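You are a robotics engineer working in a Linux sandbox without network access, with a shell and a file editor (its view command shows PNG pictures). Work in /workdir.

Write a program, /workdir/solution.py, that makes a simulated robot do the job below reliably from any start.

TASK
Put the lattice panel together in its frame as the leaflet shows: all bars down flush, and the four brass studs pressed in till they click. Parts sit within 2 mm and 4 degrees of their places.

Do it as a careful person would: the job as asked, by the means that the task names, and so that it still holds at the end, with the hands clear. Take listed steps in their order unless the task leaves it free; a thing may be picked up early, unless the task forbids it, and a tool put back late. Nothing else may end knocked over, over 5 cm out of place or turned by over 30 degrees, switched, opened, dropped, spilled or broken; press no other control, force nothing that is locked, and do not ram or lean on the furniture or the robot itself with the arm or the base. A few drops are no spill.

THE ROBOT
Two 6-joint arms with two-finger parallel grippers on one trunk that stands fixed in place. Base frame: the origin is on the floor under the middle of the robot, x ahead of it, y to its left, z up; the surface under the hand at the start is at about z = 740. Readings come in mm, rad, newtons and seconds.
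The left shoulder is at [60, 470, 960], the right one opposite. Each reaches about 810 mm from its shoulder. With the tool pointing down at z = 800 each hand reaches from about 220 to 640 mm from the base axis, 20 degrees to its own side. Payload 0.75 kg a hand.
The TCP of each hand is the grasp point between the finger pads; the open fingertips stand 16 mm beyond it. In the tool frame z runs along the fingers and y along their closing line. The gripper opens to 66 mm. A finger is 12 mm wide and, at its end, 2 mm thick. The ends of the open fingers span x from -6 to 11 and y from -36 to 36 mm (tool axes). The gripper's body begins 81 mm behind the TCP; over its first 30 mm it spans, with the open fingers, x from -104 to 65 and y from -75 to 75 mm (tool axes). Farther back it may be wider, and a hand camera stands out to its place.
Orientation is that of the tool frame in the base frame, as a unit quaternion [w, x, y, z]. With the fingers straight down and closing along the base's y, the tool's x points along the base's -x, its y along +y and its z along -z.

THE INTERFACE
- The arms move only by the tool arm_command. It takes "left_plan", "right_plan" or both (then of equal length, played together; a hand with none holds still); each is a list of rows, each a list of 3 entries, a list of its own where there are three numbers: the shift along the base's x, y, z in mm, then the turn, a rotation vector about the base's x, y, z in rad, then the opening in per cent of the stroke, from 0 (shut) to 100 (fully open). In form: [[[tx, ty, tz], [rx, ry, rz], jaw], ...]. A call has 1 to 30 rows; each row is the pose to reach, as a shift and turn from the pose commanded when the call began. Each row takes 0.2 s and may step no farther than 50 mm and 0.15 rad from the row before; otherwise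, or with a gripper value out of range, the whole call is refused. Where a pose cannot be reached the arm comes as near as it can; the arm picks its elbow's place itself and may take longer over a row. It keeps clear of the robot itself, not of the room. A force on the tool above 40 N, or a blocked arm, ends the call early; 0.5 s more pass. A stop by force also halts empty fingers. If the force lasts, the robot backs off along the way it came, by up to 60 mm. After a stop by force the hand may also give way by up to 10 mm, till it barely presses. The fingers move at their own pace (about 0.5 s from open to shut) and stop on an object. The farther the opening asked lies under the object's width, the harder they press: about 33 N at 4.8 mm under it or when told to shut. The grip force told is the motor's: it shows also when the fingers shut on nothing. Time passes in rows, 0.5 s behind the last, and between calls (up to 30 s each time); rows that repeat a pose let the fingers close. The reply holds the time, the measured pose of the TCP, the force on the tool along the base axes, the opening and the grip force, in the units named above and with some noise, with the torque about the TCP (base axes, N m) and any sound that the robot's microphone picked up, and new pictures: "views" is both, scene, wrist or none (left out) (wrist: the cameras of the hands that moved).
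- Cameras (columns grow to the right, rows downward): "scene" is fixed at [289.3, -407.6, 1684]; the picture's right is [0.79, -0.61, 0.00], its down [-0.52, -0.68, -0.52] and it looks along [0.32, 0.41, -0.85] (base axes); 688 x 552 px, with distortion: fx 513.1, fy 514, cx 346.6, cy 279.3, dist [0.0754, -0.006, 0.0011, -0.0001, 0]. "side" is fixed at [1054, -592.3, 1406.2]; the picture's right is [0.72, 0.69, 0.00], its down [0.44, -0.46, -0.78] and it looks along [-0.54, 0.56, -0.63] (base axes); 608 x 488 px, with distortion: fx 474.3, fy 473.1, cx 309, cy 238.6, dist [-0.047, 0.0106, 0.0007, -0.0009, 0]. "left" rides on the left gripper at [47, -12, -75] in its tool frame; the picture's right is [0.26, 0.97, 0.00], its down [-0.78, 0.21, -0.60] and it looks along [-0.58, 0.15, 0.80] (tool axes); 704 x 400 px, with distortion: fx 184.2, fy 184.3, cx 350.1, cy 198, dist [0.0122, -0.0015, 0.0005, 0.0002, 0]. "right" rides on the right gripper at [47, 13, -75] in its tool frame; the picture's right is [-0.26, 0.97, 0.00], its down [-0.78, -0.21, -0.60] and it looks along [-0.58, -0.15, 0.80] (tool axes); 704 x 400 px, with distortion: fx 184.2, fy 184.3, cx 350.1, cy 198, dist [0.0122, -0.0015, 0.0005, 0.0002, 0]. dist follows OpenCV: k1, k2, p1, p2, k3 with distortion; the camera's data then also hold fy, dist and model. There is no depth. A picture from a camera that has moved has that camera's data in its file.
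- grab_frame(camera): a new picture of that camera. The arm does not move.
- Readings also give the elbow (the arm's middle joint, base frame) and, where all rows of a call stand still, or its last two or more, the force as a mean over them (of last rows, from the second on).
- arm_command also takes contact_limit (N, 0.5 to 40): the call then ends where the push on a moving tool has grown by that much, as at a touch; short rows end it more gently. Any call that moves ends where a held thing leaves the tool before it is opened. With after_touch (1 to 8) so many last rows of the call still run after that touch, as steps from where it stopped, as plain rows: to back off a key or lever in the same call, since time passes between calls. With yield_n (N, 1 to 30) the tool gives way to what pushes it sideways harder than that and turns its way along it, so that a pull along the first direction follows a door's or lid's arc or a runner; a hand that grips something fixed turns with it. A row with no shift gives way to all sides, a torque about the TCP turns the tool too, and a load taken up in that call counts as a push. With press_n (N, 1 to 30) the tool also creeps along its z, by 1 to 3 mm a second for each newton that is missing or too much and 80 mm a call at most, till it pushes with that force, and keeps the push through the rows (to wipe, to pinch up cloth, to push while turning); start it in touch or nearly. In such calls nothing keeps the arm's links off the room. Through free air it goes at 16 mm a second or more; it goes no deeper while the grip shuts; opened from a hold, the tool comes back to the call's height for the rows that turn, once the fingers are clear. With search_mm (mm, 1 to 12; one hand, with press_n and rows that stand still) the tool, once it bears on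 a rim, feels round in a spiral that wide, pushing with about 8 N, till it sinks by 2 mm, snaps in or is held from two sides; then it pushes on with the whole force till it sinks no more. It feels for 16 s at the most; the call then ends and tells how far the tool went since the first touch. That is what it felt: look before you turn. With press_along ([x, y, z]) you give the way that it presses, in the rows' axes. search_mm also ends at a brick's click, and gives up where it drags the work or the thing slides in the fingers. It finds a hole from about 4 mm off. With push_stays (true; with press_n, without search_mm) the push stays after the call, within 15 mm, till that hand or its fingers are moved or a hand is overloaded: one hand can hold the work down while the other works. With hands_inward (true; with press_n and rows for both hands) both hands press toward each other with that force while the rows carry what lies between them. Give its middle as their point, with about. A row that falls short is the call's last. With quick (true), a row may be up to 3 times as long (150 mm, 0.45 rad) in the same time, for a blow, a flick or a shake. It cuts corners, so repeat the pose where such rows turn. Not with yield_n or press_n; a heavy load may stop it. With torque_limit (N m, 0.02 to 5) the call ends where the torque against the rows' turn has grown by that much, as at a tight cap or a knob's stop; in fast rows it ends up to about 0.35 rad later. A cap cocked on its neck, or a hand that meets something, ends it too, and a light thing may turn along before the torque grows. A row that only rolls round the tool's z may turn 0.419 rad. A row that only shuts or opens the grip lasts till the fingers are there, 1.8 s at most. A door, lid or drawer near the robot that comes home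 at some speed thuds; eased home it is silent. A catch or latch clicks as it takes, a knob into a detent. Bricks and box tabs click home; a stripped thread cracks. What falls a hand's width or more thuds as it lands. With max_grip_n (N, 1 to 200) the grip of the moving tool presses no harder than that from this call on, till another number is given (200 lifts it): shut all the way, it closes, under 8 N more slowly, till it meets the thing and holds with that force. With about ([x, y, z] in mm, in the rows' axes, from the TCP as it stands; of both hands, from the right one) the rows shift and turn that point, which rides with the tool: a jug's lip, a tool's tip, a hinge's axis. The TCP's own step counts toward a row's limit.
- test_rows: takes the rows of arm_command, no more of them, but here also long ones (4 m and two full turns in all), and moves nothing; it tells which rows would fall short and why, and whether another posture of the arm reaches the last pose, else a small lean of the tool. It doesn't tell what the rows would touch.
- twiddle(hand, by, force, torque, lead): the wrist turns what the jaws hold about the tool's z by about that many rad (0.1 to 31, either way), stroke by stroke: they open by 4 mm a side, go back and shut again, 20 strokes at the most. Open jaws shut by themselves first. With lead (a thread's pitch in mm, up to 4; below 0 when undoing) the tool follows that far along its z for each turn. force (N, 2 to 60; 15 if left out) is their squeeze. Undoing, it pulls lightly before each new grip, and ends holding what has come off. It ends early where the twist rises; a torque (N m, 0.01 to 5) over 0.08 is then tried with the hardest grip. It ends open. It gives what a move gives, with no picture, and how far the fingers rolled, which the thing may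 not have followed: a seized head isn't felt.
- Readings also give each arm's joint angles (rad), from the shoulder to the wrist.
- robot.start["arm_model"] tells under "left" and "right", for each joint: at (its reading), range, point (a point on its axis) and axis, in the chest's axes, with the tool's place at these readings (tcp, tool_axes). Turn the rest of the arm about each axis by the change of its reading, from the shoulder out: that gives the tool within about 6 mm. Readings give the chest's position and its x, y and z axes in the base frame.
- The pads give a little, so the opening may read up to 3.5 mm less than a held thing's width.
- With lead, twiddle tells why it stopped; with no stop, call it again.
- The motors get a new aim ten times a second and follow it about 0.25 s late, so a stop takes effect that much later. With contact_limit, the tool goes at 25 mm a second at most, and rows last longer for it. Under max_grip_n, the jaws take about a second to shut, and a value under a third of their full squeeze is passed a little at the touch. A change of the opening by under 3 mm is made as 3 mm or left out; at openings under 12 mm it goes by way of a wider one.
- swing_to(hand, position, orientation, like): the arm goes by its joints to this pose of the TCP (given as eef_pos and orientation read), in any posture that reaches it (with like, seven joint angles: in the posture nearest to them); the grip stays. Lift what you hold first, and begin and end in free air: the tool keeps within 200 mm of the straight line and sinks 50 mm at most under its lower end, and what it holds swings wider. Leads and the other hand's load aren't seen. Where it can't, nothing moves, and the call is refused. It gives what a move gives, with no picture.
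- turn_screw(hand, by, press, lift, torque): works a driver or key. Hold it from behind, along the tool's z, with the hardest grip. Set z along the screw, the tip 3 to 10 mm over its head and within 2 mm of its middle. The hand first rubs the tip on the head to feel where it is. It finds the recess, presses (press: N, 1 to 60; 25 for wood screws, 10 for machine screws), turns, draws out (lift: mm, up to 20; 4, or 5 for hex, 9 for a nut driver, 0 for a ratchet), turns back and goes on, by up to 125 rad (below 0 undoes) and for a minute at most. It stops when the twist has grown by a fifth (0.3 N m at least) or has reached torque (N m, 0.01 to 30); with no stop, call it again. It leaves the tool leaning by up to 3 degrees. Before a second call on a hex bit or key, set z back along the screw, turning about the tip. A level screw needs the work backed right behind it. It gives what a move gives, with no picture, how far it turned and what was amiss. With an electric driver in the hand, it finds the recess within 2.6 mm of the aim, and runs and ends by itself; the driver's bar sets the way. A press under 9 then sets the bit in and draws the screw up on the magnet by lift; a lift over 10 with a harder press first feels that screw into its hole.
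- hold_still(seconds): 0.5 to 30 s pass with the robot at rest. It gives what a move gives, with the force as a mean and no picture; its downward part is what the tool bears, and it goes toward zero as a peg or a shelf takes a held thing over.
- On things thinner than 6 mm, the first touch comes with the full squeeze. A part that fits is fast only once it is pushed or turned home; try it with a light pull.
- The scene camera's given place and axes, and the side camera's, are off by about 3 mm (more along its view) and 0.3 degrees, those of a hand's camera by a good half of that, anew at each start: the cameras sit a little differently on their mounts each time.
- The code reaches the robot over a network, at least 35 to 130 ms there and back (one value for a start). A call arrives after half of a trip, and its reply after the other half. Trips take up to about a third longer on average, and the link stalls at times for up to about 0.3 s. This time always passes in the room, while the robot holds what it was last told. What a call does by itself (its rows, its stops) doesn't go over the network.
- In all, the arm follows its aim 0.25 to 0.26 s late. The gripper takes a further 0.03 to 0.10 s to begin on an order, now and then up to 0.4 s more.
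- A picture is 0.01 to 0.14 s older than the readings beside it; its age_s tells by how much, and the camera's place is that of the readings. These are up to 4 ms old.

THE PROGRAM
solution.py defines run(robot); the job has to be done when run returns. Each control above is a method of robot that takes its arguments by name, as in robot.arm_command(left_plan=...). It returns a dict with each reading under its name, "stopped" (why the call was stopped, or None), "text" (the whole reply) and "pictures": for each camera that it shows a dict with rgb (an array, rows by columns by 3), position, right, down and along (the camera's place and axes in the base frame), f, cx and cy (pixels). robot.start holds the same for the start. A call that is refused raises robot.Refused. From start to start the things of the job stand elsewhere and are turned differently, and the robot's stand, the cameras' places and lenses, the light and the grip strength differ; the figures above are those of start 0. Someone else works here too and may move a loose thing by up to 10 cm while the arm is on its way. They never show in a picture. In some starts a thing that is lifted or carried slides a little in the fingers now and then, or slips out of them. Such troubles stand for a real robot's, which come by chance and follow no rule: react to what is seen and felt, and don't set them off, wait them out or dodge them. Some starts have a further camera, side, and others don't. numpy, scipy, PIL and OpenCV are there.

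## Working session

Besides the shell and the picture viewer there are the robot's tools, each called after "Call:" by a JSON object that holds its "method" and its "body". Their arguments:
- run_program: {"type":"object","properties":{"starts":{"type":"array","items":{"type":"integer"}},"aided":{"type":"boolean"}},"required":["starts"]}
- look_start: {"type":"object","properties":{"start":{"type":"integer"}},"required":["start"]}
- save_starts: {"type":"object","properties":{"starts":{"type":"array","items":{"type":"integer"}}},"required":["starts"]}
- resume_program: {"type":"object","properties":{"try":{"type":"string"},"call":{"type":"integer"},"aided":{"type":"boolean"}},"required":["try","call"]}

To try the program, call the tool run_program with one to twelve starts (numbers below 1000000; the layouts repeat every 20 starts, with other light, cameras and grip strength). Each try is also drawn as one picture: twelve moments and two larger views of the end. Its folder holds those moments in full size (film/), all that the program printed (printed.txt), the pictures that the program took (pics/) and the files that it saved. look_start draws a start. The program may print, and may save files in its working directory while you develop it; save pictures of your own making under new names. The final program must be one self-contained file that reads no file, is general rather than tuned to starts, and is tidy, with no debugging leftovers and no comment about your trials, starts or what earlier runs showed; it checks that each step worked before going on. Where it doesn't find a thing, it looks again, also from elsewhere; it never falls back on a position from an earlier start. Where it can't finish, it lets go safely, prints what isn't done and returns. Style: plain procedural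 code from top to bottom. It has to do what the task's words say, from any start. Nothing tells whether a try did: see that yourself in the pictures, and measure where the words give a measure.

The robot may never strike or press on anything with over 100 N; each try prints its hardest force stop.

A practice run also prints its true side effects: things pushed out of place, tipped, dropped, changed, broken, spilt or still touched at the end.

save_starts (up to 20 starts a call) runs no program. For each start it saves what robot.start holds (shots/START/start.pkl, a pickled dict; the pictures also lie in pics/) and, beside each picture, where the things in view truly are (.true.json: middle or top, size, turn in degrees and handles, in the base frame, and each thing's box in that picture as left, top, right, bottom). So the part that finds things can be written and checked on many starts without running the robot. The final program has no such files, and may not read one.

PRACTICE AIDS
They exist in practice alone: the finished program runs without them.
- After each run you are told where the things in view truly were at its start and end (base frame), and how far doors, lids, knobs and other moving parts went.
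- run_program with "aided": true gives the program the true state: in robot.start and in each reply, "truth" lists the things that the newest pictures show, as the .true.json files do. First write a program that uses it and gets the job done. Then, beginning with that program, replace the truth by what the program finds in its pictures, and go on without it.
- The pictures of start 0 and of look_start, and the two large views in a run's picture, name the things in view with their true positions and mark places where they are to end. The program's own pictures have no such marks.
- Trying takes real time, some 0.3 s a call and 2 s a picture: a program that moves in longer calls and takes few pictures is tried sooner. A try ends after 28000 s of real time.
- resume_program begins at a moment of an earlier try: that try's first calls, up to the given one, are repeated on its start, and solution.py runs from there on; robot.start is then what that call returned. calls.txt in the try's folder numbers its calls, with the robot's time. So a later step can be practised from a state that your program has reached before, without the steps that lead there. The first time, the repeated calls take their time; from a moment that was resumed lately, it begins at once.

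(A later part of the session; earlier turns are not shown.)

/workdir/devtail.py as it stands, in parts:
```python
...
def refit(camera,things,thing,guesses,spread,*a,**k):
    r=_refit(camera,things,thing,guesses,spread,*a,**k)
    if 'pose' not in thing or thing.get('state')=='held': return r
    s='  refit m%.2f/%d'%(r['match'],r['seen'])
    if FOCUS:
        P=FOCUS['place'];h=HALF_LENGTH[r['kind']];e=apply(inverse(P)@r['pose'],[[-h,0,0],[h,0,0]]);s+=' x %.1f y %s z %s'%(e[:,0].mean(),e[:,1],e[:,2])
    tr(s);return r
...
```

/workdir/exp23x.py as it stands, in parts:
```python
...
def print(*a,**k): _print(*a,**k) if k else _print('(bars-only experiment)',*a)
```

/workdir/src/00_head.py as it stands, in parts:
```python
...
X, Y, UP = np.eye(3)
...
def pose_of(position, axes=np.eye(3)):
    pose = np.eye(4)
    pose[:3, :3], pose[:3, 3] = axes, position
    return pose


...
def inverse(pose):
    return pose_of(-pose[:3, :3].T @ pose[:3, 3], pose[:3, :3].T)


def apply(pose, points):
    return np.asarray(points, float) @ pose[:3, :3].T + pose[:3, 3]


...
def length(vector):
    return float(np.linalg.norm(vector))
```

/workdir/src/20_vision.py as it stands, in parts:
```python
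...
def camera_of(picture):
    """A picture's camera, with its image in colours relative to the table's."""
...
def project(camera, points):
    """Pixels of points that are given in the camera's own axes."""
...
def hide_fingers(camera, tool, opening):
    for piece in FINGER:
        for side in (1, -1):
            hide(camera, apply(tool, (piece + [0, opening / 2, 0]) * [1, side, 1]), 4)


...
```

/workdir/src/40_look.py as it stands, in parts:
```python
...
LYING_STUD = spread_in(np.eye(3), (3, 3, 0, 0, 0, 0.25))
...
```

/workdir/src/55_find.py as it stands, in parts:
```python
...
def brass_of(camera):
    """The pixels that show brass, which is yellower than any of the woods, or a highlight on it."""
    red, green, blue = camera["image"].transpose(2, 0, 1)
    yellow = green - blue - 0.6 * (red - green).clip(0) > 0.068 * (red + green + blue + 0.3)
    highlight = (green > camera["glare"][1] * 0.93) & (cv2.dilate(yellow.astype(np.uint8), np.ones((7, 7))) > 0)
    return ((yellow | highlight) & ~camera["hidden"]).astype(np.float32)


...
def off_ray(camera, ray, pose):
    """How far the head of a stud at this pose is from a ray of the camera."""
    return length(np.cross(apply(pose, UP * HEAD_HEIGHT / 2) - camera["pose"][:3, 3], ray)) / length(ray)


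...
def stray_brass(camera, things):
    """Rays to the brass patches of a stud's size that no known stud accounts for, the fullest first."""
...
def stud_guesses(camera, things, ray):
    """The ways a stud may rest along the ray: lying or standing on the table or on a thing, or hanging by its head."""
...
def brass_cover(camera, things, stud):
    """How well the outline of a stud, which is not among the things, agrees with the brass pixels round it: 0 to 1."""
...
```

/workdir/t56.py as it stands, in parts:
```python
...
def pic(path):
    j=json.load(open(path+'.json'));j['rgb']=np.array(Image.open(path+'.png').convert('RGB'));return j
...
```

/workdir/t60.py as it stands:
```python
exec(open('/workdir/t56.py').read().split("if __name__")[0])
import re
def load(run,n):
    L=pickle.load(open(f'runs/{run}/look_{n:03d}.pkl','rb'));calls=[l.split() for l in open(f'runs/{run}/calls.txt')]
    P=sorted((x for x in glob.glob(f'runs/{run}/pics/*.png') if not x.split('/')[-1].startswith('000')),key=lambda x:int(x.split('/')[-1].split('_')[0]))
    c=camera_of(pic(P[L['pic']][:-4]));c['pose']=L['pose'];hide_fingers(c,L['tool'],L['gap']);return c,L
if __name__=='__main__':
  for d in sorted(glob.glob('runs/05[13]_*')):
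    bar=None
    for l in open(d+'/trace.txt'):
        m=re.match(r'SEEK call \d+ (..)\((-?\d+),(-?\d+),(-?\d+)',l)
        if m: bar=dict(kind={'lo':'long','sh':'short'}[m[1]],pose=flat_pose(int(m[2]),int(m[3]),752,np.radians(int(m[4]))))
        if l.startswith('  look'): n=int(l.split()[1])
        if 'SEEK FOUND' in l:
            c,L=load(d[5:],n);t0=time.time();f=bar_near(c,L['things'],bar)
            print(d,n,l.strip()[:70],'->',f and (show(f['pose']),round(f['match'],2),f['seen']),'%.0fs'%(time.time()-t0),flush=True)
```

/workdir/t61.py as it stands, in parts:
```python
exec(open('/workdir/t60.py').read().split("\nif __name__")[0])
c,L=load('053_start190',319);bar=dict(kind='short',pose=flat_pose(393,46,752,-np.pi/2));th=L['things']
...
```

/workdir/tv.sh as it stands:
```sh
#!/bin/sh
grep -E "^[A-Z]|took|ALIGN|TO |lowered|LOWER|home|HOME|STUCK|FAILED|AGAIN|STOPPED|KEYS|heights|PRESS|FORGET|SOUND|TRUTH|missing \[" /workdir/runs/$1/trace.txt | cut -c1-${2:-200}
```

```bash
cd /workdir; ./tv.sh 059_start190 170 | head -150
```

```text
NO STUD at [563.2 108.3 755. ]
SURVEY call 512 - 515 missing [0, 0, 4] gone  new 
LOOK ROUND 515
NO STUD at [577.1  76.8 755. ]
NO STUD at [583.2 -78.5 755. ]
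FOUND STUD [553.   73.3 778. ] tilt 0 yaw -3 m 0.81/54
NO STUD at [599.2 -81.6 755. ]
NO STUD at [627.6 -56.8 755. ]
NO STUD at [616.5 -36.7 755. ]
NO STUD at [593.5 -66.4 755. ]
FOUND STUD [598.5  -2.6 773.1] tilt 63 yaw -84 m 0.40/30
FOUND STUD [571.9 -27.  774.3] tilt 90 yaw 58 m 0.50/22
  missing [0, 0, 1]
SURVEY call 564 - 566 missing [0, 0, 1] gone  new 
TAKE call 566 t 1188 stud [553.   73.6 778. ] right k=0 L=50 w=21 head 42 lean 50 roll 0 strain 2.1
  took True 19.0
  TO [ 683.1 -106.4] roll 0 head 15 lean 50 roll 0 True strain 1.5
  lowered True call 592
  PRESS right [ 687.3 -104.   785. ]
   KEYS call 603 {'heard': 'snap'}
  home
FOUND STUD [549.9  97.5 778. ] tilt 0 yaw 1 m 0.79/29
SURVEY call 606 - 610 missing [0, 0, 0] gone  new st(550,97,1)
TAKE call 610 t 1260 stud [549.9  97.5 778. ] left k=0 L=40 w=21 head 1 lean 40 roll 0 strain 0.2
  took True 19.0
  TO [ 461.1 -106.9] roll 0 head -60 lean 40 roll 0 True strain 1.6
  lowered True call 634
  PRESS right [ 466.3 -102.3  781.2]
   KEYS call 648 {'heard': 'snap'}
  home
  survey 651 - 653 missing [0, 0, 0] gone  new 
TAKE call 653 t 1336 stud [598.5  -2.3 773.1] left k=0 L=35 w=21 head -147 lean -19 roll 39 strain 7.2
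FOUND STUD [598.3  -5.  773.1] tilt 63 yaw -124 m 0.35/23
  took False 30.1
  survey 655 - 657 missing [0, 0, 0] gone  new 
TAKE call 657 t 1350 stud [598.3  -5.  773.1] left k=0 L=15 w=21 head -34 lean 47 roll 0 strain 3.4
FOUND STUD [598.3  -2.1 773.1] tilt 63 yaw -78 m 0.41/32
  took False 30.1
  survey 659 - 661 missing [0, 0, 0] gone  new 
TAKE call 661 t 1366 stud [598.3  -2.1 773.1] left k=0 L=35 w=21 head -143 lean -19 roll 39 strain 8.7
FOUND STUD [591.7   0.1 778. ] tilt 0 yaw 0 m 0.23/22
  took False 30.1
  survey 663 - 665 missing [0, 0, 0] gone  new 
TAKE call 665 t 1383 stud [591.7   0.1 778. ] left k=0 L=45 w=21 head -30 lean 45 roll 0 strain 1.2
  FORGET st(592,0,0)
  took False 30.1
SURVEY call 667 - 669 missing [0, 0, 1] gone  new 
TAKE call 669 t 1395 stud [571.9 -27.  774.3] right k=0 L=100 w=21 head -32 lean 10 roll 30 strain 1.4
NO STUD at [571.9 -27.  774.3]
  FORGET st(572,-27,58 Z774 PITCH 0 ROLL 90 m0.18)
  took False 30.0
SURVEY call 671 - 673 missing [0, 0, 2] gone  new 
LOOK ROUND 673
NO STUD at [584.3 -80.2 755. ]
NO STUD at [600.6 -84.6 755. ]
NO STUD at [628.9 -58.1 755. ]
NO STUD at [617.3 -37.2 755. ]
NO STUD at [595.4 -68.1 755. ]
FOUND STUD [598.7  -2.7 773.1] tilt 63 yaw -85 m 0.32/28
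  missing [0, 0, 1]
SURVEY call 714 - 716 missing [0, 0, 1] gone  new 
TAKE call 716 t 1519 stud [598.7  -2.7 773.1] left k=0 L=30 w=21 head -150 lean -24 roll 39 strain 6.3
FOUND STUD [592.8   0.1 778. ] tilt 0 yaw 2 m 0.27/15
  took False 30.0
SURVEY call 718 - 720 missing [0, 0, 1] gone  new 
TAKE call 720 t 1532 stud [592.8   0.1 778. ] left k=0 L=45 w=21 head -43 lean 45 roll 0 strain 1.2
  FORGET st(593,0,2)
  took False 30.0
SURVEY call 722 - 724 missing [0, 0, 2] gone  new 
LOOK ROUND 724
NO STUD at [584.4 -82.1 755. ]
NO STUD at [600.1 -84.1 755. ]
NO STUD at [627.9 -57.2 755. ]
NO STUD at [593.9 -66.1 755. ]
NO STUD at [617.2 -37.4 755. ]
FOUND STUD [598.8  -2.9 773.1] tilt 62 yaw -83 m 0.40/30
NO STUD at [491.9  39.1 755. ]
FOUND STUD [578.2 -31.1 774.3] tilt 90 yaw -133 m 0.70/23
  missing [0, 0, 0]
  survey 768 - 770 missing [0, 0, 0] gone  new 
TAKE call 770 t 1664 stud [598.1  -2.8 773.1] left k=0 L=35 w=21 head -152 lean -19 roll 39 strain 6.3
FOUND STUD [593.4   0.7 778. ] tilt 0 yaw 0 m 0.25/16
  took False 30.0
  survey 772 - 774 missing [0, 0, 0] gone  new 
TAKE call 774 t 1678 stud [593.4   0.7 778. ] left k=0 L=45 w=21 head -60 lean 45 roll 0 strain 1.8
  FORGET st(593,1,0)
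  took False 30.0
SURVEY call 776 - 778 missing [0, 0, 1] gone  new 
TAKE call 778 t 1691 stud [578.2 -31.1 774.3] left k=0 L=50 w=21 head -43 lean 40 roll 0 strain 5.5
FOUND STUD [578.3 -29.1 774.3] tilt 90 yaw -124 m 0.38/37
  took True 19.5
  TO [682.5 199.6] roll 0 head 120 lean -50 roll 0 True strain 1.4
  lowered True call 800
  PRESS left [687.8 197.3 787.2]
  FORGET st(686,199,30)
  NOT HOME
FOUND STUD [595.8  -4.5 777.7] tilt 180 yaw 3 m 0.29/38
FOUND STUD [672.5 193.5 774.3] tilt 90 yaw -143 m 0.68/34
SURVEY call 820 - 826 missing [0, 0, 0] gone  new st(596,-5,3 Z778 PITCH 0 ROLL 180 m0.00) st(672,193,-143 Z774 PITCH 0 ROLL 90 m0.68)
TAKE call 826 t 1782 stud [672.5 193.5 774.3] left k=0 L=40 w=21 head 127 lean -50 roll -0 strain 2.4
FOUND STUD [672.1 193.2 774.3] tilt 90 yaw -149 m 0.61/31
  took True 19.0
  TO [682.5 199.6] roll 0 head 0 lean 40 roll 0 True strain 1.0
  lowered True call 846
  PRESS left [687.8 197.3 783.9]
  PRESS left [687.8 197.3 783.9]
   KEYS call 865 {'heard': 'snap'}
  home
  survey 868 - 870 missing [0, 0, 0] gone  new 
TAKE call 870 t 1862 stud [593.8  -4.5 777.7] right k=0 L=130 w=21 head 63 lean 50 roll -0 strain 3.7
FOUND STUD [594.7  -3.9 777.7] tilt 180 yaw 5 m 0.33/39
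  took True 19.3
  TO [392.8  46. ] roll 105 head 127 lean -23 roll -29 False strain 1.7
  FORGET st(393,46,45 Z752 PITCH 0 ROLL 105 m0.00)
  lowered True call 887
FOUND STUD [388.4  50.  750.3] tilt 90 yaw 48 m 0.74/34
SURVEY call 887 - 891 missing [0, 0, 0] gone  new st(388,50,48 Z750 PITCH 0 ROLL 90 m0.74)
TAKE call 892 t 1916 stud [388.4  50.  750.3] right k=0 L=80 w=21 head -42 lean -10 roll 15 strain 0.2
FOUND STUD [388.4  49.9 750.3] tilt 90 yaw 48 m 0.67/39
  took True 19.5
  TO [392.8  46. ] roll 63 head 52 lean 18 roll 13 False strain 0.0
  FORGET st(393,46,135 Z749 PITCH 0 ROLL 63 m0.00)
  lowered True call 913
FOUND STUD [392.6  46.4 749.1] tilt 63 yaw 132 m 0.90/29
SURVEY call 913 - 917 missing [0, 0, 0] gone  new st(393,46,132 Z749 PITCH 0 ROLL 63 m0.90)
TAKE call 917 t 1960 stud [392.6  46.4 749.1] left k=0 L=30 w=21 head 42 lean -33 roll -0 strain 0.1
FOUND STUD [392.3  46.3 749.1] tilt 63 yaw 135 m 0.93/30
  took True 19.0
  TO [460.5 199.1] roll 0 head 15 lean 30 roll 0 True strain 0.7
  lowered True call 939
  PRESS left [466.2 195.2 781.2]
   KEYS call 946 {'heard': 'snap'}
  home
END call 950 t 2016 cpu 156
```

```bash
cd /workdir; grep -nE "^  look|FOUND|NO STUD" runs/059_start190/trace.txt | awk '/look/{l=$3" "$4" "$5" "$6} !/look/{print l, $0}' | cut -c1-130 | head -60; ls runs/059_start190/pics | head -5; ls runs/059_start190/pics | wc -l; ls runs/059_start190 | head
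```

```text
515 l m0.69/2114 shift 2:NO STUD at [563.2 108.3 755. ]
519 l m0.74/2068 shift 7:NO STUD at [577.1  76.8 755. ]
524 r m0.76/1604 shift 10:NO STUD at [583.2 -78.5 755. ]
529 l m0.72/2047 shift 13:FOUND STUD [553.   73.3 778. ] tilt 0 yaw -3 m 0.81/54
532 r m0.74/1491 shift 15:NO STUD at [599.2 -81.6 755. ]
534 r m0.75/1510 shift 17:NO STUD at [627.6 -56.8 755. ]
540 r m0.75/1656 shift 20:NO STUD at [616.5 -36.7 755. ]
542 r m0.76/1667 shift 22:NO STUD at [593.5 -66.4 755. ]
555 l m0.77/1818 shift 28:FOUND STUD [598.5  -2.6 773.1] tilt 63 yaw -84 m 0.40/30
561 l m0.74/2003 shift 31:FOUND STUD [571.9 -27.  774.3] tilt 90 yaw 58 m 0.50/22
610 l m0.70/1907 shift 67:FOUND STUD [549.9  97.5 778. ] tilt 0 yaw 1 m 0.79/29
655 l m0.79/1447 shift 105:FOUND STUD [598.3  -5.  773.1] tilt 63 yaw -124 m 0.35/23
659 l m0.74/1779 shift 110:FOUND STUD [598.3  -2.1 773.1] tilt 63 yaw -78 m 0.41/32
663 l m0.80/1354 shift 115:FOUND STUD [591.7   0.1 778. ] tilt 0 yaw 0 m 0.23/22
671 r m0.81/1758 shift 126:NO STUD at [571.9 -27.  774.3]
680 r m0.78/1627 shift 134:NO STUD at [584.3 -80.2 755. ]
686 r m0.74/1593 shift 137:NO STUD at [600.6 -84.6 755. ]
688 r m0.78/1582 shift 139:NO STUD at [628.9 -58.1 755. ]
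694 r m0.79/1716 shift 142:NO STUD at [617.3 -37.2 755. ]
696 r m0.77/1624 shift 144:NO STUD at [595.4 -68.1 755. ]
709 l m0.78/1796 shift 150:FOUND STUD [598.7  -2.7 773.1] tilt 63 yaw -85 m 0.32/28
718 l m0.79/1460 shift 157:FOUND STUD [592.8   0.1 778. ] tilt 0 yaw 2 m 0.27/15
731 r m0.79/1498 shift 170:NO STUD at [584.4 -82.1 755. ]
737 r m0.72/1578 shift 173:NO STUD at [600.1 -84.1 755. ]
739 r m0.78/1638 shift 175:NO STUD at [627.9 -57.2 755. ]
745 r m0.78/1593 shift 178:NO STUD at [593.9 -66.1 755. ]
747 r m0.76/1680 shift 180:NO STUD at [617.2 -37.4 755. ]
760 l m0.76/1837 shift 186:FOUND STUD [598.8  -2.9 773.1] tilt 62 yaw -83 m 0.40/30
762 l m0.69/2185 shift 188:NO STUD at [491.9  39.1 755. ]
768 l m0.74/2153 shift 191:FOUND STUD [578.2 -31.1 774.3] tilt 90 yaw -133 m 0.70/23
772 l m0.80/1505 shift 196:FOUND STUD [593.4   0.7 778. ] tilt 0 yaw 0 m 0.25/16
780 l m0.78/1721 shift 207:FOUND STUD [578.3 -29.1 774.3] tilt 90 yaw -124 m 0.38/37
824 l m0.80/1734 shift 243:FOUND STUD [595.8  -4.5 777.7] tilt 180 yaw 3 m 0.29/38
826 l m0.70/987 shift 245:FOUND STUD [672.5 193.5 774.3] tilt 90 yaw -143 m 0.68/34
828 l m0.70/1594 shift 249:FOUND STUD [672.1 193.2 774.3] tilt 90 yaw -149 m 0.61/31
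872 r m0.85/1758 shift 292:FOUND STUD [594.7  -3.9 777.7] tilt 180 yaw 5 m 0.33/39
891 l m0.73/1377 shift 305:FOUND STUD [388.4  50.  750.3] tilt 90 yaw 48 m 0.74/34
894 r m0.73/1103 shift 309:FOUND STUD [388.4  49.9 750.3] tilt 90 yaw 48 m 0.67/39
917 l m0.76/1434 shift 322:FOUND STUD [392.6  46.4 749.1] tilt 63 yaw 132 m 0.90/29
919 l m0.71/1309 shift 326:FOUND STUD [392.3  46.3 749.1] tilt 63 yaw 135 m 0.93/30
1001_left.json
1001_left.png
566_scene.json
566_scene.png
567_scene.json
216
calls.txt
drv.pkl
film
film.png
gaps.pkl
look_515.pkl
look_517.pkl
look_519.pkl
look_521.pkl
look_524.pkl
```

```bash
cd /workdir; cat > t63.py <<'E'
exec(open('/workdir/t60.py').read().split("\nif __name__")[0])
def load(run,n):
    L=pickle.load(open(f'runs/{run}/look_{n:03d}.pkl','rb'))
    P=sorted((x for x in glob.glob(f'runs/{run}/pics/*.png') if not x.split('/')[-1].startswith('000')),key=lambda x:int(x.split('/')[-1].split('_')[0]))
    c=camera_of(pic(P[L['pic']][:-4]));c['pose']=L['pose'];hide_fingers(c,L['tool'],L['gap']);return c,L
def crop(c,spot,th=None,r=45,sc=3,brass=False):
    px=project(c,apply(inverse(c['pose']),np.array(spot,float))).round().astype(int)
    im=np.clip(c['image']*140,0,255)[:,:,::-1].astype(np.uint8).copy()
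    if brass: im[brass_of(c)>0]=(255,0,255)
    im=cv2.copyMakeBorder(im,200,200,200,200,cv2.BORDER_CONSTANT);px=px.clip(-150,[850,550])+200
    return cv2.resize(im[px[1]-r:px[1]+r,px[0]-r:px[0]+r],None,fx=sc,fy=sc,interpolation=cv2.INTER_CUBIC)
if __name__=='__main__':
    rows=[]
    for n in (515,519,524,529,532,534,540,542,555,561,655,659,663,671,824,872):
        c,L=load('059_start190',n);im=crop(c,(580,0,775),r=75,sc=2);cv2.putText(im,str(n),(3,15),0,.5,(0,0,255));rows.append(im)
    cv2.imwrite('v.png',np.vstack([np.hstack(rows[i:i+4]) for i in range(0,16,4)]))
E
python3 t63.py
```

```text
(no output)
```

View /workdir/v.png

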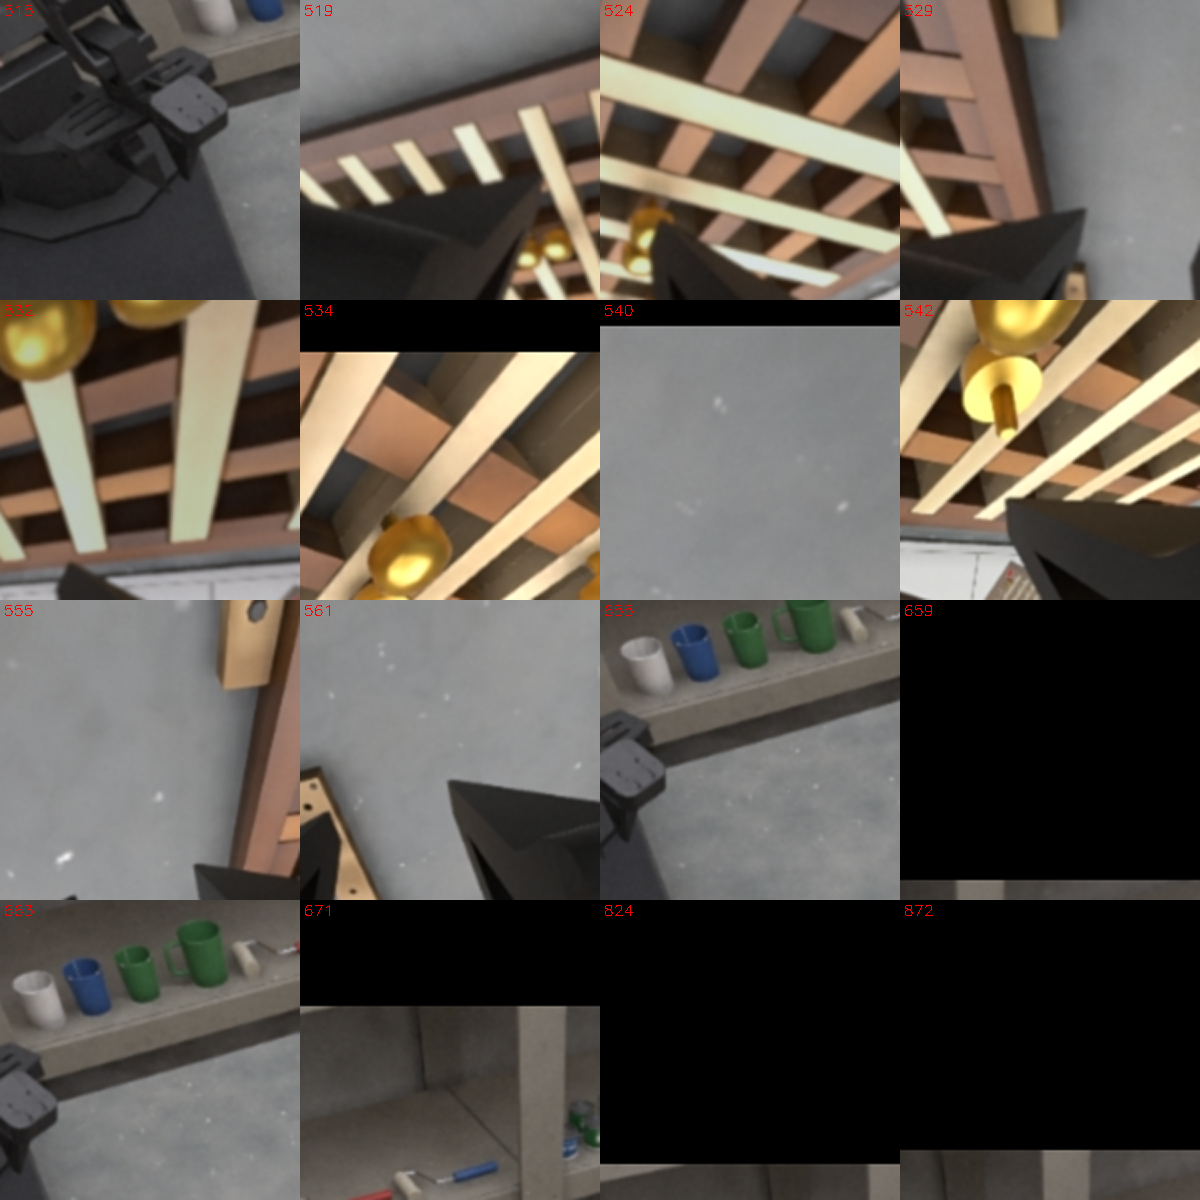

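```bash
cd /workdir; python3 - <<'E'
s=open('t63.py').read()
a=s.index("def load");b=s.index("def crop")
s=s[:a]+'''def load(run,n):
    L=pickle.load(open(f'runs/{run}/look_{n:03d}.pkl','rb'));B=pickle.loads(L['before'])['arm'];want=(B['read']@B['mount'])[:3,3]
    P=sorted(glob.glob(f'runs/{run}/pics/*_{L["hand"]}.json'),key=lambda x:int(x.split('/')[-1].split('_')[0]))
    P=sorted(P,key=lambda x:length(np.array(json.load(open(x))['position'])-want))[0]
    c=camera_of(pic(P[:-5]));c['pose']=L['pose'];hide_fingers(c,L['tool'],L['gap']);return c,L
'''+s[b:]
open('t63.py','w').write(s)
E
python3 t63.py
```

```text
(no output)
```

View /workdir/v.png

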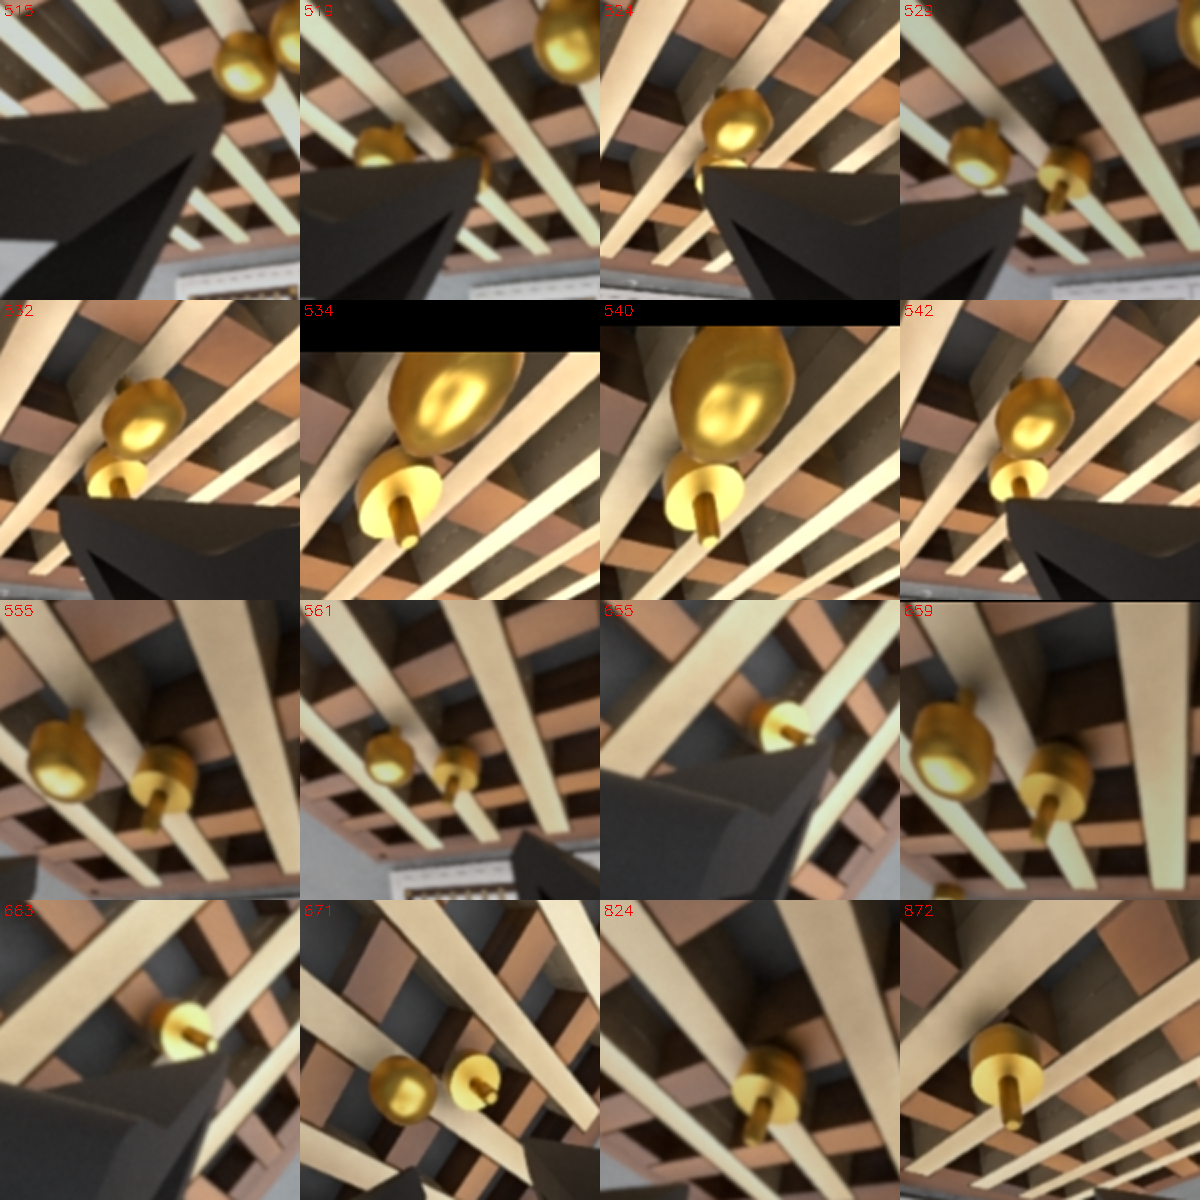

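```bash
cd /workdir; cat > t64.py <<'E'
exec(open('/workdir/t63.py').read().split("\nif __name__")[0])
rows=[]
for n,spot in ((555,(595,-4,775)),(555,(575,-27,783)),(561,(575,-27,783)),(659,(595,-4,775)),(663,(595,-4,775)),(768,(575,-27,783)),(780,(575,-27,783)),(824,(595,-4,775)),(872,(595,-4,775)),(529,(553,73,783))):
    c,L=load('059_start190',n);th=[t for t in L['things'] if t['kind']!='stud' or t['state']=='home']
    rays=sorted(stray_brass(c,th),key=lambda r:off_ray(c,r,pose_of(np.array(spot)-UP*7)))
    if not rays: print(n,'no ray');continue
    ray=rays[0];res={}
    for g in stud_guesses(c,th,ray):
        s=refit(c,th,dict(kind='stud',state='loose'),[g],LYING_STUD,(5,3,2,2));key=(round(np.degrees(np.arccos(g[2,2].clip(-1,1)))),round(g[2,3]))
        sc=brass_cover(c,th,s)
        if sc>res.get(key,(0,))[0]: res[key]=(sc,s['match'],s['seen'],s['pose'],brass_cover(c,th,dict(s,pose=g)))
    print(n,spot,'off %.1f'%off_ray(c,ray,pose_of(np.array(spot)-UP*7)))
    for k,v in sorted(res.items(),key=lambda kv:-kv[1][0]): print('   ',k,'cover %.2f (before %.2f) m %.2f/%d'%(v[0],v[4],v[1],v[2]),v[3][:3,3])
    rows.append(np.vstack([crop(c,spot,r=40),crop(c,spot,r=40,brass=True)]))
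cv2.imwrite('v.png',np.vstack([np.hstack(rows[:5]),np.hstack((rows[5:]+[rows[0]*0]*5)[:5])]))
E
python3 t64.py
```

```text
555 (595, -4, 775) off 1.2
    (63, 773) cover 0.74 (before 0.64) m 0.40/30 [598.46  -2.6  773.08]
    (90, 774) cover 0.74 (before 0.64) m 0.48/33 [597.69  -2.34 774.3 ]
    (180, 778) cover 0.73 (before 0.68) m 0.37/35 [595.84  -3.94 777.72]
    (62, 773) cover 0.71 (before 0.67) m 0.28/32 [596.18  -6.97 773.08]
    (0, 778) cover 0.67 (before 0.61) m 0.30/33 [588.28   1.23 778.  ]
    (0, 764) cover 0.59 (before 0.58) m 0.08/26 [602.99 -11.33 764.  ]
    (0, 754) cover 0.35 (before 0.32) m 0.18/11 [613.51 -18.69 754.  ]
    (180, 754) cover 0.09 (before 0.05) m 0.45/11 [621.4  -26.96 753.72]
    (90, 750) cover 0.08 (before 0.07) m 0.29/7 [621.04 -21.5  750.3 ]
    (63, 749) cover 0.05 (before 0.04) m 0.50/4 [624.85 -23.82 749.08]
    (62, 749) cover 0.02 (before 0.03) m 0.33/3 [623.12 -26.18 749.08]
555 (575, -27, 783) off 6.6
    (90, 774) cover 0.80 (before 0.74) m 0.56/34 [571.56 -27.24 774.3 ]
    (63, 773) cover 0.80 (before 0.75) m 0.31/32 [577.43 -30.96 773.08]
    (62, 773) cover 0.77 (before 0.72) m 0.53/34 [573.84 -32.31 773.08]
    (0, 778) cover 0.76 (before 0.74) m 0.78/36 [568.57 -22.04 778.  ]
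    (0, 764) cover 0.68 (before 0.71) m 0.33/30 [577.41 -36.67 764.  ]
    (180, 778) cover 0.67 (before 0.69) m 0.36/36 [575.51 -29.42 777.72]
    (0, 754) cover 0.53 (before 0.51) m 0.09/11 [586.81 -46.59 754.  ]
    (63, 749) cover 0.19 (before 0.09) m 0.67/6 [593.97 -51.27 749.08]
    (90, 750) cover 0.13 (before 0.09) m 0.17/6 [593.6  -56.37 750.3 ]
    (62, 749) cover 0.09 (before 0.09) m 0.00/3 [594.14 -56.32 749.08]
    (180, 754) cover 0.07 (before 0.11) m 0.33/6 [594.34 -54.69 753.72]
561 (575, -27, 783) off 5.6
    (90, 774) cover 0.70 (before 0.69) m 0.50/22 [571.86 -26.96 774.3 ]
    (63, 773) cover 0.69 (before 0.69) m 0.54/24 [575.61 -32.41 773.08]
    (62, 773) cover 0.68 (before 0.69) m 0.59/22 [576.07 -31.96 773.08]
    (0, 778) cover 0.65 (before 0.70) m 0.80/25 [568.66 -22.33 778.  ]
    (0, 764) cover 0.65 (before 0.65) m 0.32/22 [580.79 -34.59 764.  ]
    (180, 778) cover 0.62 (before 0.67) m 0.37/30 [577.24 -28.8  777.72]
    (0, 754) cover 0.45 (before 0.44) m 0.14/7 [591.28 -44.61 754.  ]
    (90, 750) cover 0.05 (before 0.05) m 0.50/2 [595.76 -48.97 750.3 ]
    (180, 754) cover 0.03 (before 0.03) m 0.75/4 [598.85 -49.82 753.72]
    (63, 749) cover 0.02 (before 0.02) m 1.00/2 [595.94 -48.81 749.08]
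    (62, 749) cover 0.00 (before 0.00) m 0.00/0 [600.2  -52.67 749.08]
659 (595, -4, 775) off 1.0
    (63, 773) cover 0.70 (before 0.60) m 0.41/32 [598.33  -2.11 773.08]
    (90, 774) cover 0.70 (before 0.61) m 0.52/33 [597.82  -2.02 774.3 ]
    (180, 778) cover 0.70 (before 0.65) m 0.43/44 [595.87  -3.76 777.72]
    (62, 773) cover 0.67 (before 0.63) m 0.32/38 [596.35  -6.64 773.08]
    (0, 778) cover 0.62 (before 0.57) m 0.24/37 [587.9   0.2 778. ]
    (0, 764) cover 0.54 (before 0.55) m 0.25/28 [604.29  -9.88 764.  ]
    (0, 754) cover 0.36 (before 0.34) m 0.27/11 [616.53 -14.83 754.  ]
    (90, 750) cover 0.05 (before 0.05) m 0.29/7 [625.14 -15.88 750.3 ]
    (180, 754) cover 0.04 (before 0.04) m 0.57/7 [627.4  -21.88 753.72]
    (63, 749) cover 0.03 (before 0.04) m 0.75/4 [626.38 -16.94 749.08]
    (62, 749) cover 0.01 (before 0.01) m 0.00/1 [626.85 -22.94 749.08]
663 (595, -4, 775) off 0.6
    (0, 778) cover 0.85 (before 0.89) m 0.23/22 [591.73   0.1  778.  ]
    (63, 773) cover 0.85 (before 0.86) m 0.30/27 [598.32  -3.87 773.08]
    (180, 778) cover 0.83 (before 0.87) m 0.32/25 [594.36  -4.1  777.72]
    (0, 764) cover 0.80 (before 0.81) m 0.30/23 [596.4   -5.73 764.  ]
    (90, 774) cover 0.80 (before 0.81) m 0.25/28 [598.4   -5.11 774.3 ]
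    (62, 773) cover 0.79 (before 0.86) m 0.42/24 [595.21  -6.6  773.08]
    (0, 754) cover 0.55 (before 0.55) m 0.00/6 [601.07 -13.47 754.  ]
    (62, 749) cover 0.11 (before 0.09) m 0.33/6 [604.66 -18.47 749.08]
    (180, 754) cover 0.10 (before 0.10) m 0.75/8 [601.86 -17.1  753.72]
    (90, 750) cover 0.09 (before 0.09) m 0.00/5 [604.51 -20.56 750.3 ]
    (63, 749) cover 0.08 (before 0.08) m 0.00/2 [603.19 -20.16 749.08]
768 (575, -27, 783) off 6.1
    (90, 774) cover 0.72 (before 0.66) m 0.70/23 [578.2  -31.13 774.3 ]
    (63, 773) cover 0.71 (before 0.66) m 0.50/22 [576.91 -30.6  773.08]
    (62, 773) cover 0.70 (before 0.66) m 0.52/23 [575.45 -30.82 773.08]
    (0, 778) cover 0.68 (before 0.68) m 0.65/26 [568.52 -22.48 778.  ]
    (0, 764) cover 0.66 (before 0.68) m 0.29/21 [579.31 -31.42 764.  ]
    (180, 778) cover 0.64 (before 0.65) m 0.43/28 [576.34 -27.89 777.72]
    (0, 754) cover 0.56 (before 0.49) m 0.50/12 [587.8  -40.62 754.  ]
    (63, 749) cover 0.14 (before 0.02) m 1.00/7 [596.55 -48.73 749.08]
    (90, 750) cover 0.05 (before 0.05) m 0.25/4 [593.84 -43.95 750.3 ]
    (180, 754) cover 0.04 (before 0.04) m 0.50/4 [597.28 -46.5  753.72]
    (62, 749) cover 0.01 (before 0.01) m 0.00/0 [598.1  -47.76 749.08]
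780 (575, -27, 783) off 6.3
    (63, 773) cover 0.62 (before 0.61) m 0.38/32 [576.23 -29.25 773.08]
    (90, 774) cover 0.62 (before 0.61) m 0.42/36 [578.44 -28.94 774.3 ]
    (62, 773) cover 0.62 (before 0.62) m 0.55/31 [575.28 -29.36 773.08]
    (180, 778) cover 0.60 (before 0.59) m 0.47/36 [575.48 -27.68 777.72]
    (0, 778) cover 0.60 (before 0.62) m 0.70/37 [568.74 -22.21 778.  ]
    (0, 764) cover 0.60 (before 0.59) m 0.34/29 [579.11 -31.07 764.  ]
    (0, 754) cover 0.51 (before 0.44) m 0.50/14 [587.46 -38.16 754.  ]
    (63, 749) cover 0.17 (before 0.02) m 0.78/9 [596.31 -43.5  749.08]
    (90, 750) cover 0.10 (before 0.01) m 0.83/6 [597.55 -46.53 750.3 ]
    (180, 754) cover 0.04 (before 0.04) m 0.20/5 [597.59 -42.07 753.72]
    (62, 749) cover 0.02 (before 0.02) m 0.00/2 [597.79 -44.42 749.08]
824 (595, -4, 775) off 1.5
    (180, 778) cover 0.80 (before 0.77) m 0.29/38 [595.8   -4.52 777.72]
    (63, 773) cover 0.80 (before 0.74) m 0.24/38 [595.2   -7.43 773.08]
    (90, 774) cover 0.80 (before 0.76) m 0.31/36 [598.23  -7.02 774.3 ]
    (62, 773) cover 0.79 (before 0.75) m 0.27/33 [595.69  -6.87 773.08]
    (0, 778) cover 0.78 (before 0.78) m 0.27/37 [589.56   1.96 778.  ]
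    (0, 764) cover 0.63 (before 0.62) m 0.17/29 [601.54 -12.11 764.  ]
    (0, 754) cover 0.26 (before 0.26) m 0.00/8 [613.08 -20.73 754.  ]
    (90, 750) cover 0.08 (before 0.07) m 0.20/5 [619.63 -24.47 750.3 ]
    (180, 754) cover 0.08 (before 0.08) m 0.08/12 [619.92 -27.05 753.72]
    (62, 749) cover 0.06 (before 0.05) m 0.17/6 [620.07 -30.19 749.08]
    (63, 749) cover 0.06 (before 0.06) m 0.12/8 [616.1  -26.54 749.08]
872 (595, -4, 775) off 2.0
    (180, 778) cover 0.85 (before 0.80) m 0.23/39 [596.06  -1.62 777.72]
    (90, 774) cover 0.83 (before 0.77) m 0.28/39 [598.41  -0.31 774.3 ]
    (63, 773) cover 0.82 (before 0.75) m 0.31/39 [596.33  -0.99 773.08]
    (0, 778) cover 0.74 (before 0.75) m 0.22/41 [589.5  -8.9 778. ]
    (0, 764) cover 0.60 (before 0.60) m 0.03/30 [603.07   7.8  764.  ]
    (62, 773) cover 0.59 (before 0.59) m 0.18/44 [597.82  -3.4  773.08]
    (0, 754) cover 0.42 (before 0.41) m 0.13/15 [612.21  19.65 754.  ]
    (63, 749) cover 0.11 (before 0.11) m 0.00/6 [618.54  30.51 749.08]
    (90, 750) cover 0.08 (before 0.08) m 0.00/6 [620.07  30.74 750.3 ]
    (62, 749) cover 0.05 (before 0.04) m 0.12/8 [617.75  25.17 749.08]
    (180, 754) cover 0.04 (before 0.10) m 0.25/4 [617.09  29.09 753.72]
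529 (553, 73, 783) off 0.5
    (0, 778) cover 0.66 (before 0.65) m 0.81/54 [553.    73.33 778.  ]
    (63, 773) cover 0.64 (before 0.65) m 0.46/50 [560.04  70.66 773.08]
    (180, 778) cover 0.60 (before 0.65) m 0.39/49 [558.13  72.89 777.72]
    (62, 773) cover 0.60 (before 0.65) m 0.44/52 [556.92  69.4  773.08]
    (90, 774) cover 0.60 (before 0.60) m 0.31/54 [559.72  71.45 774.3 ]
    (0, 764) cover 0.59 (before 0.61) m 0.37/46 [561.74  68.06 764.  ]
    (0, 754) cover 0.40 (before 0.42) m 0.53/19 [567.23  64.76 754.  ]
    (63, 749) cover 0.13 (before 0.08) m 0.50/12 [572.3   67.65 749.08]
    (90, 750) cover 0.13 (before 0.09) m 0.19/16 [571.76  65.21 750.3 ]
    (180, 754) cover 0.10 (before 0.10) m 0.00/19 [571.31  66.71 753.72]
    (62, 749) cover 0.06 (before 0.09) m 0.21/14 [571.92  61.93 749.08]
```

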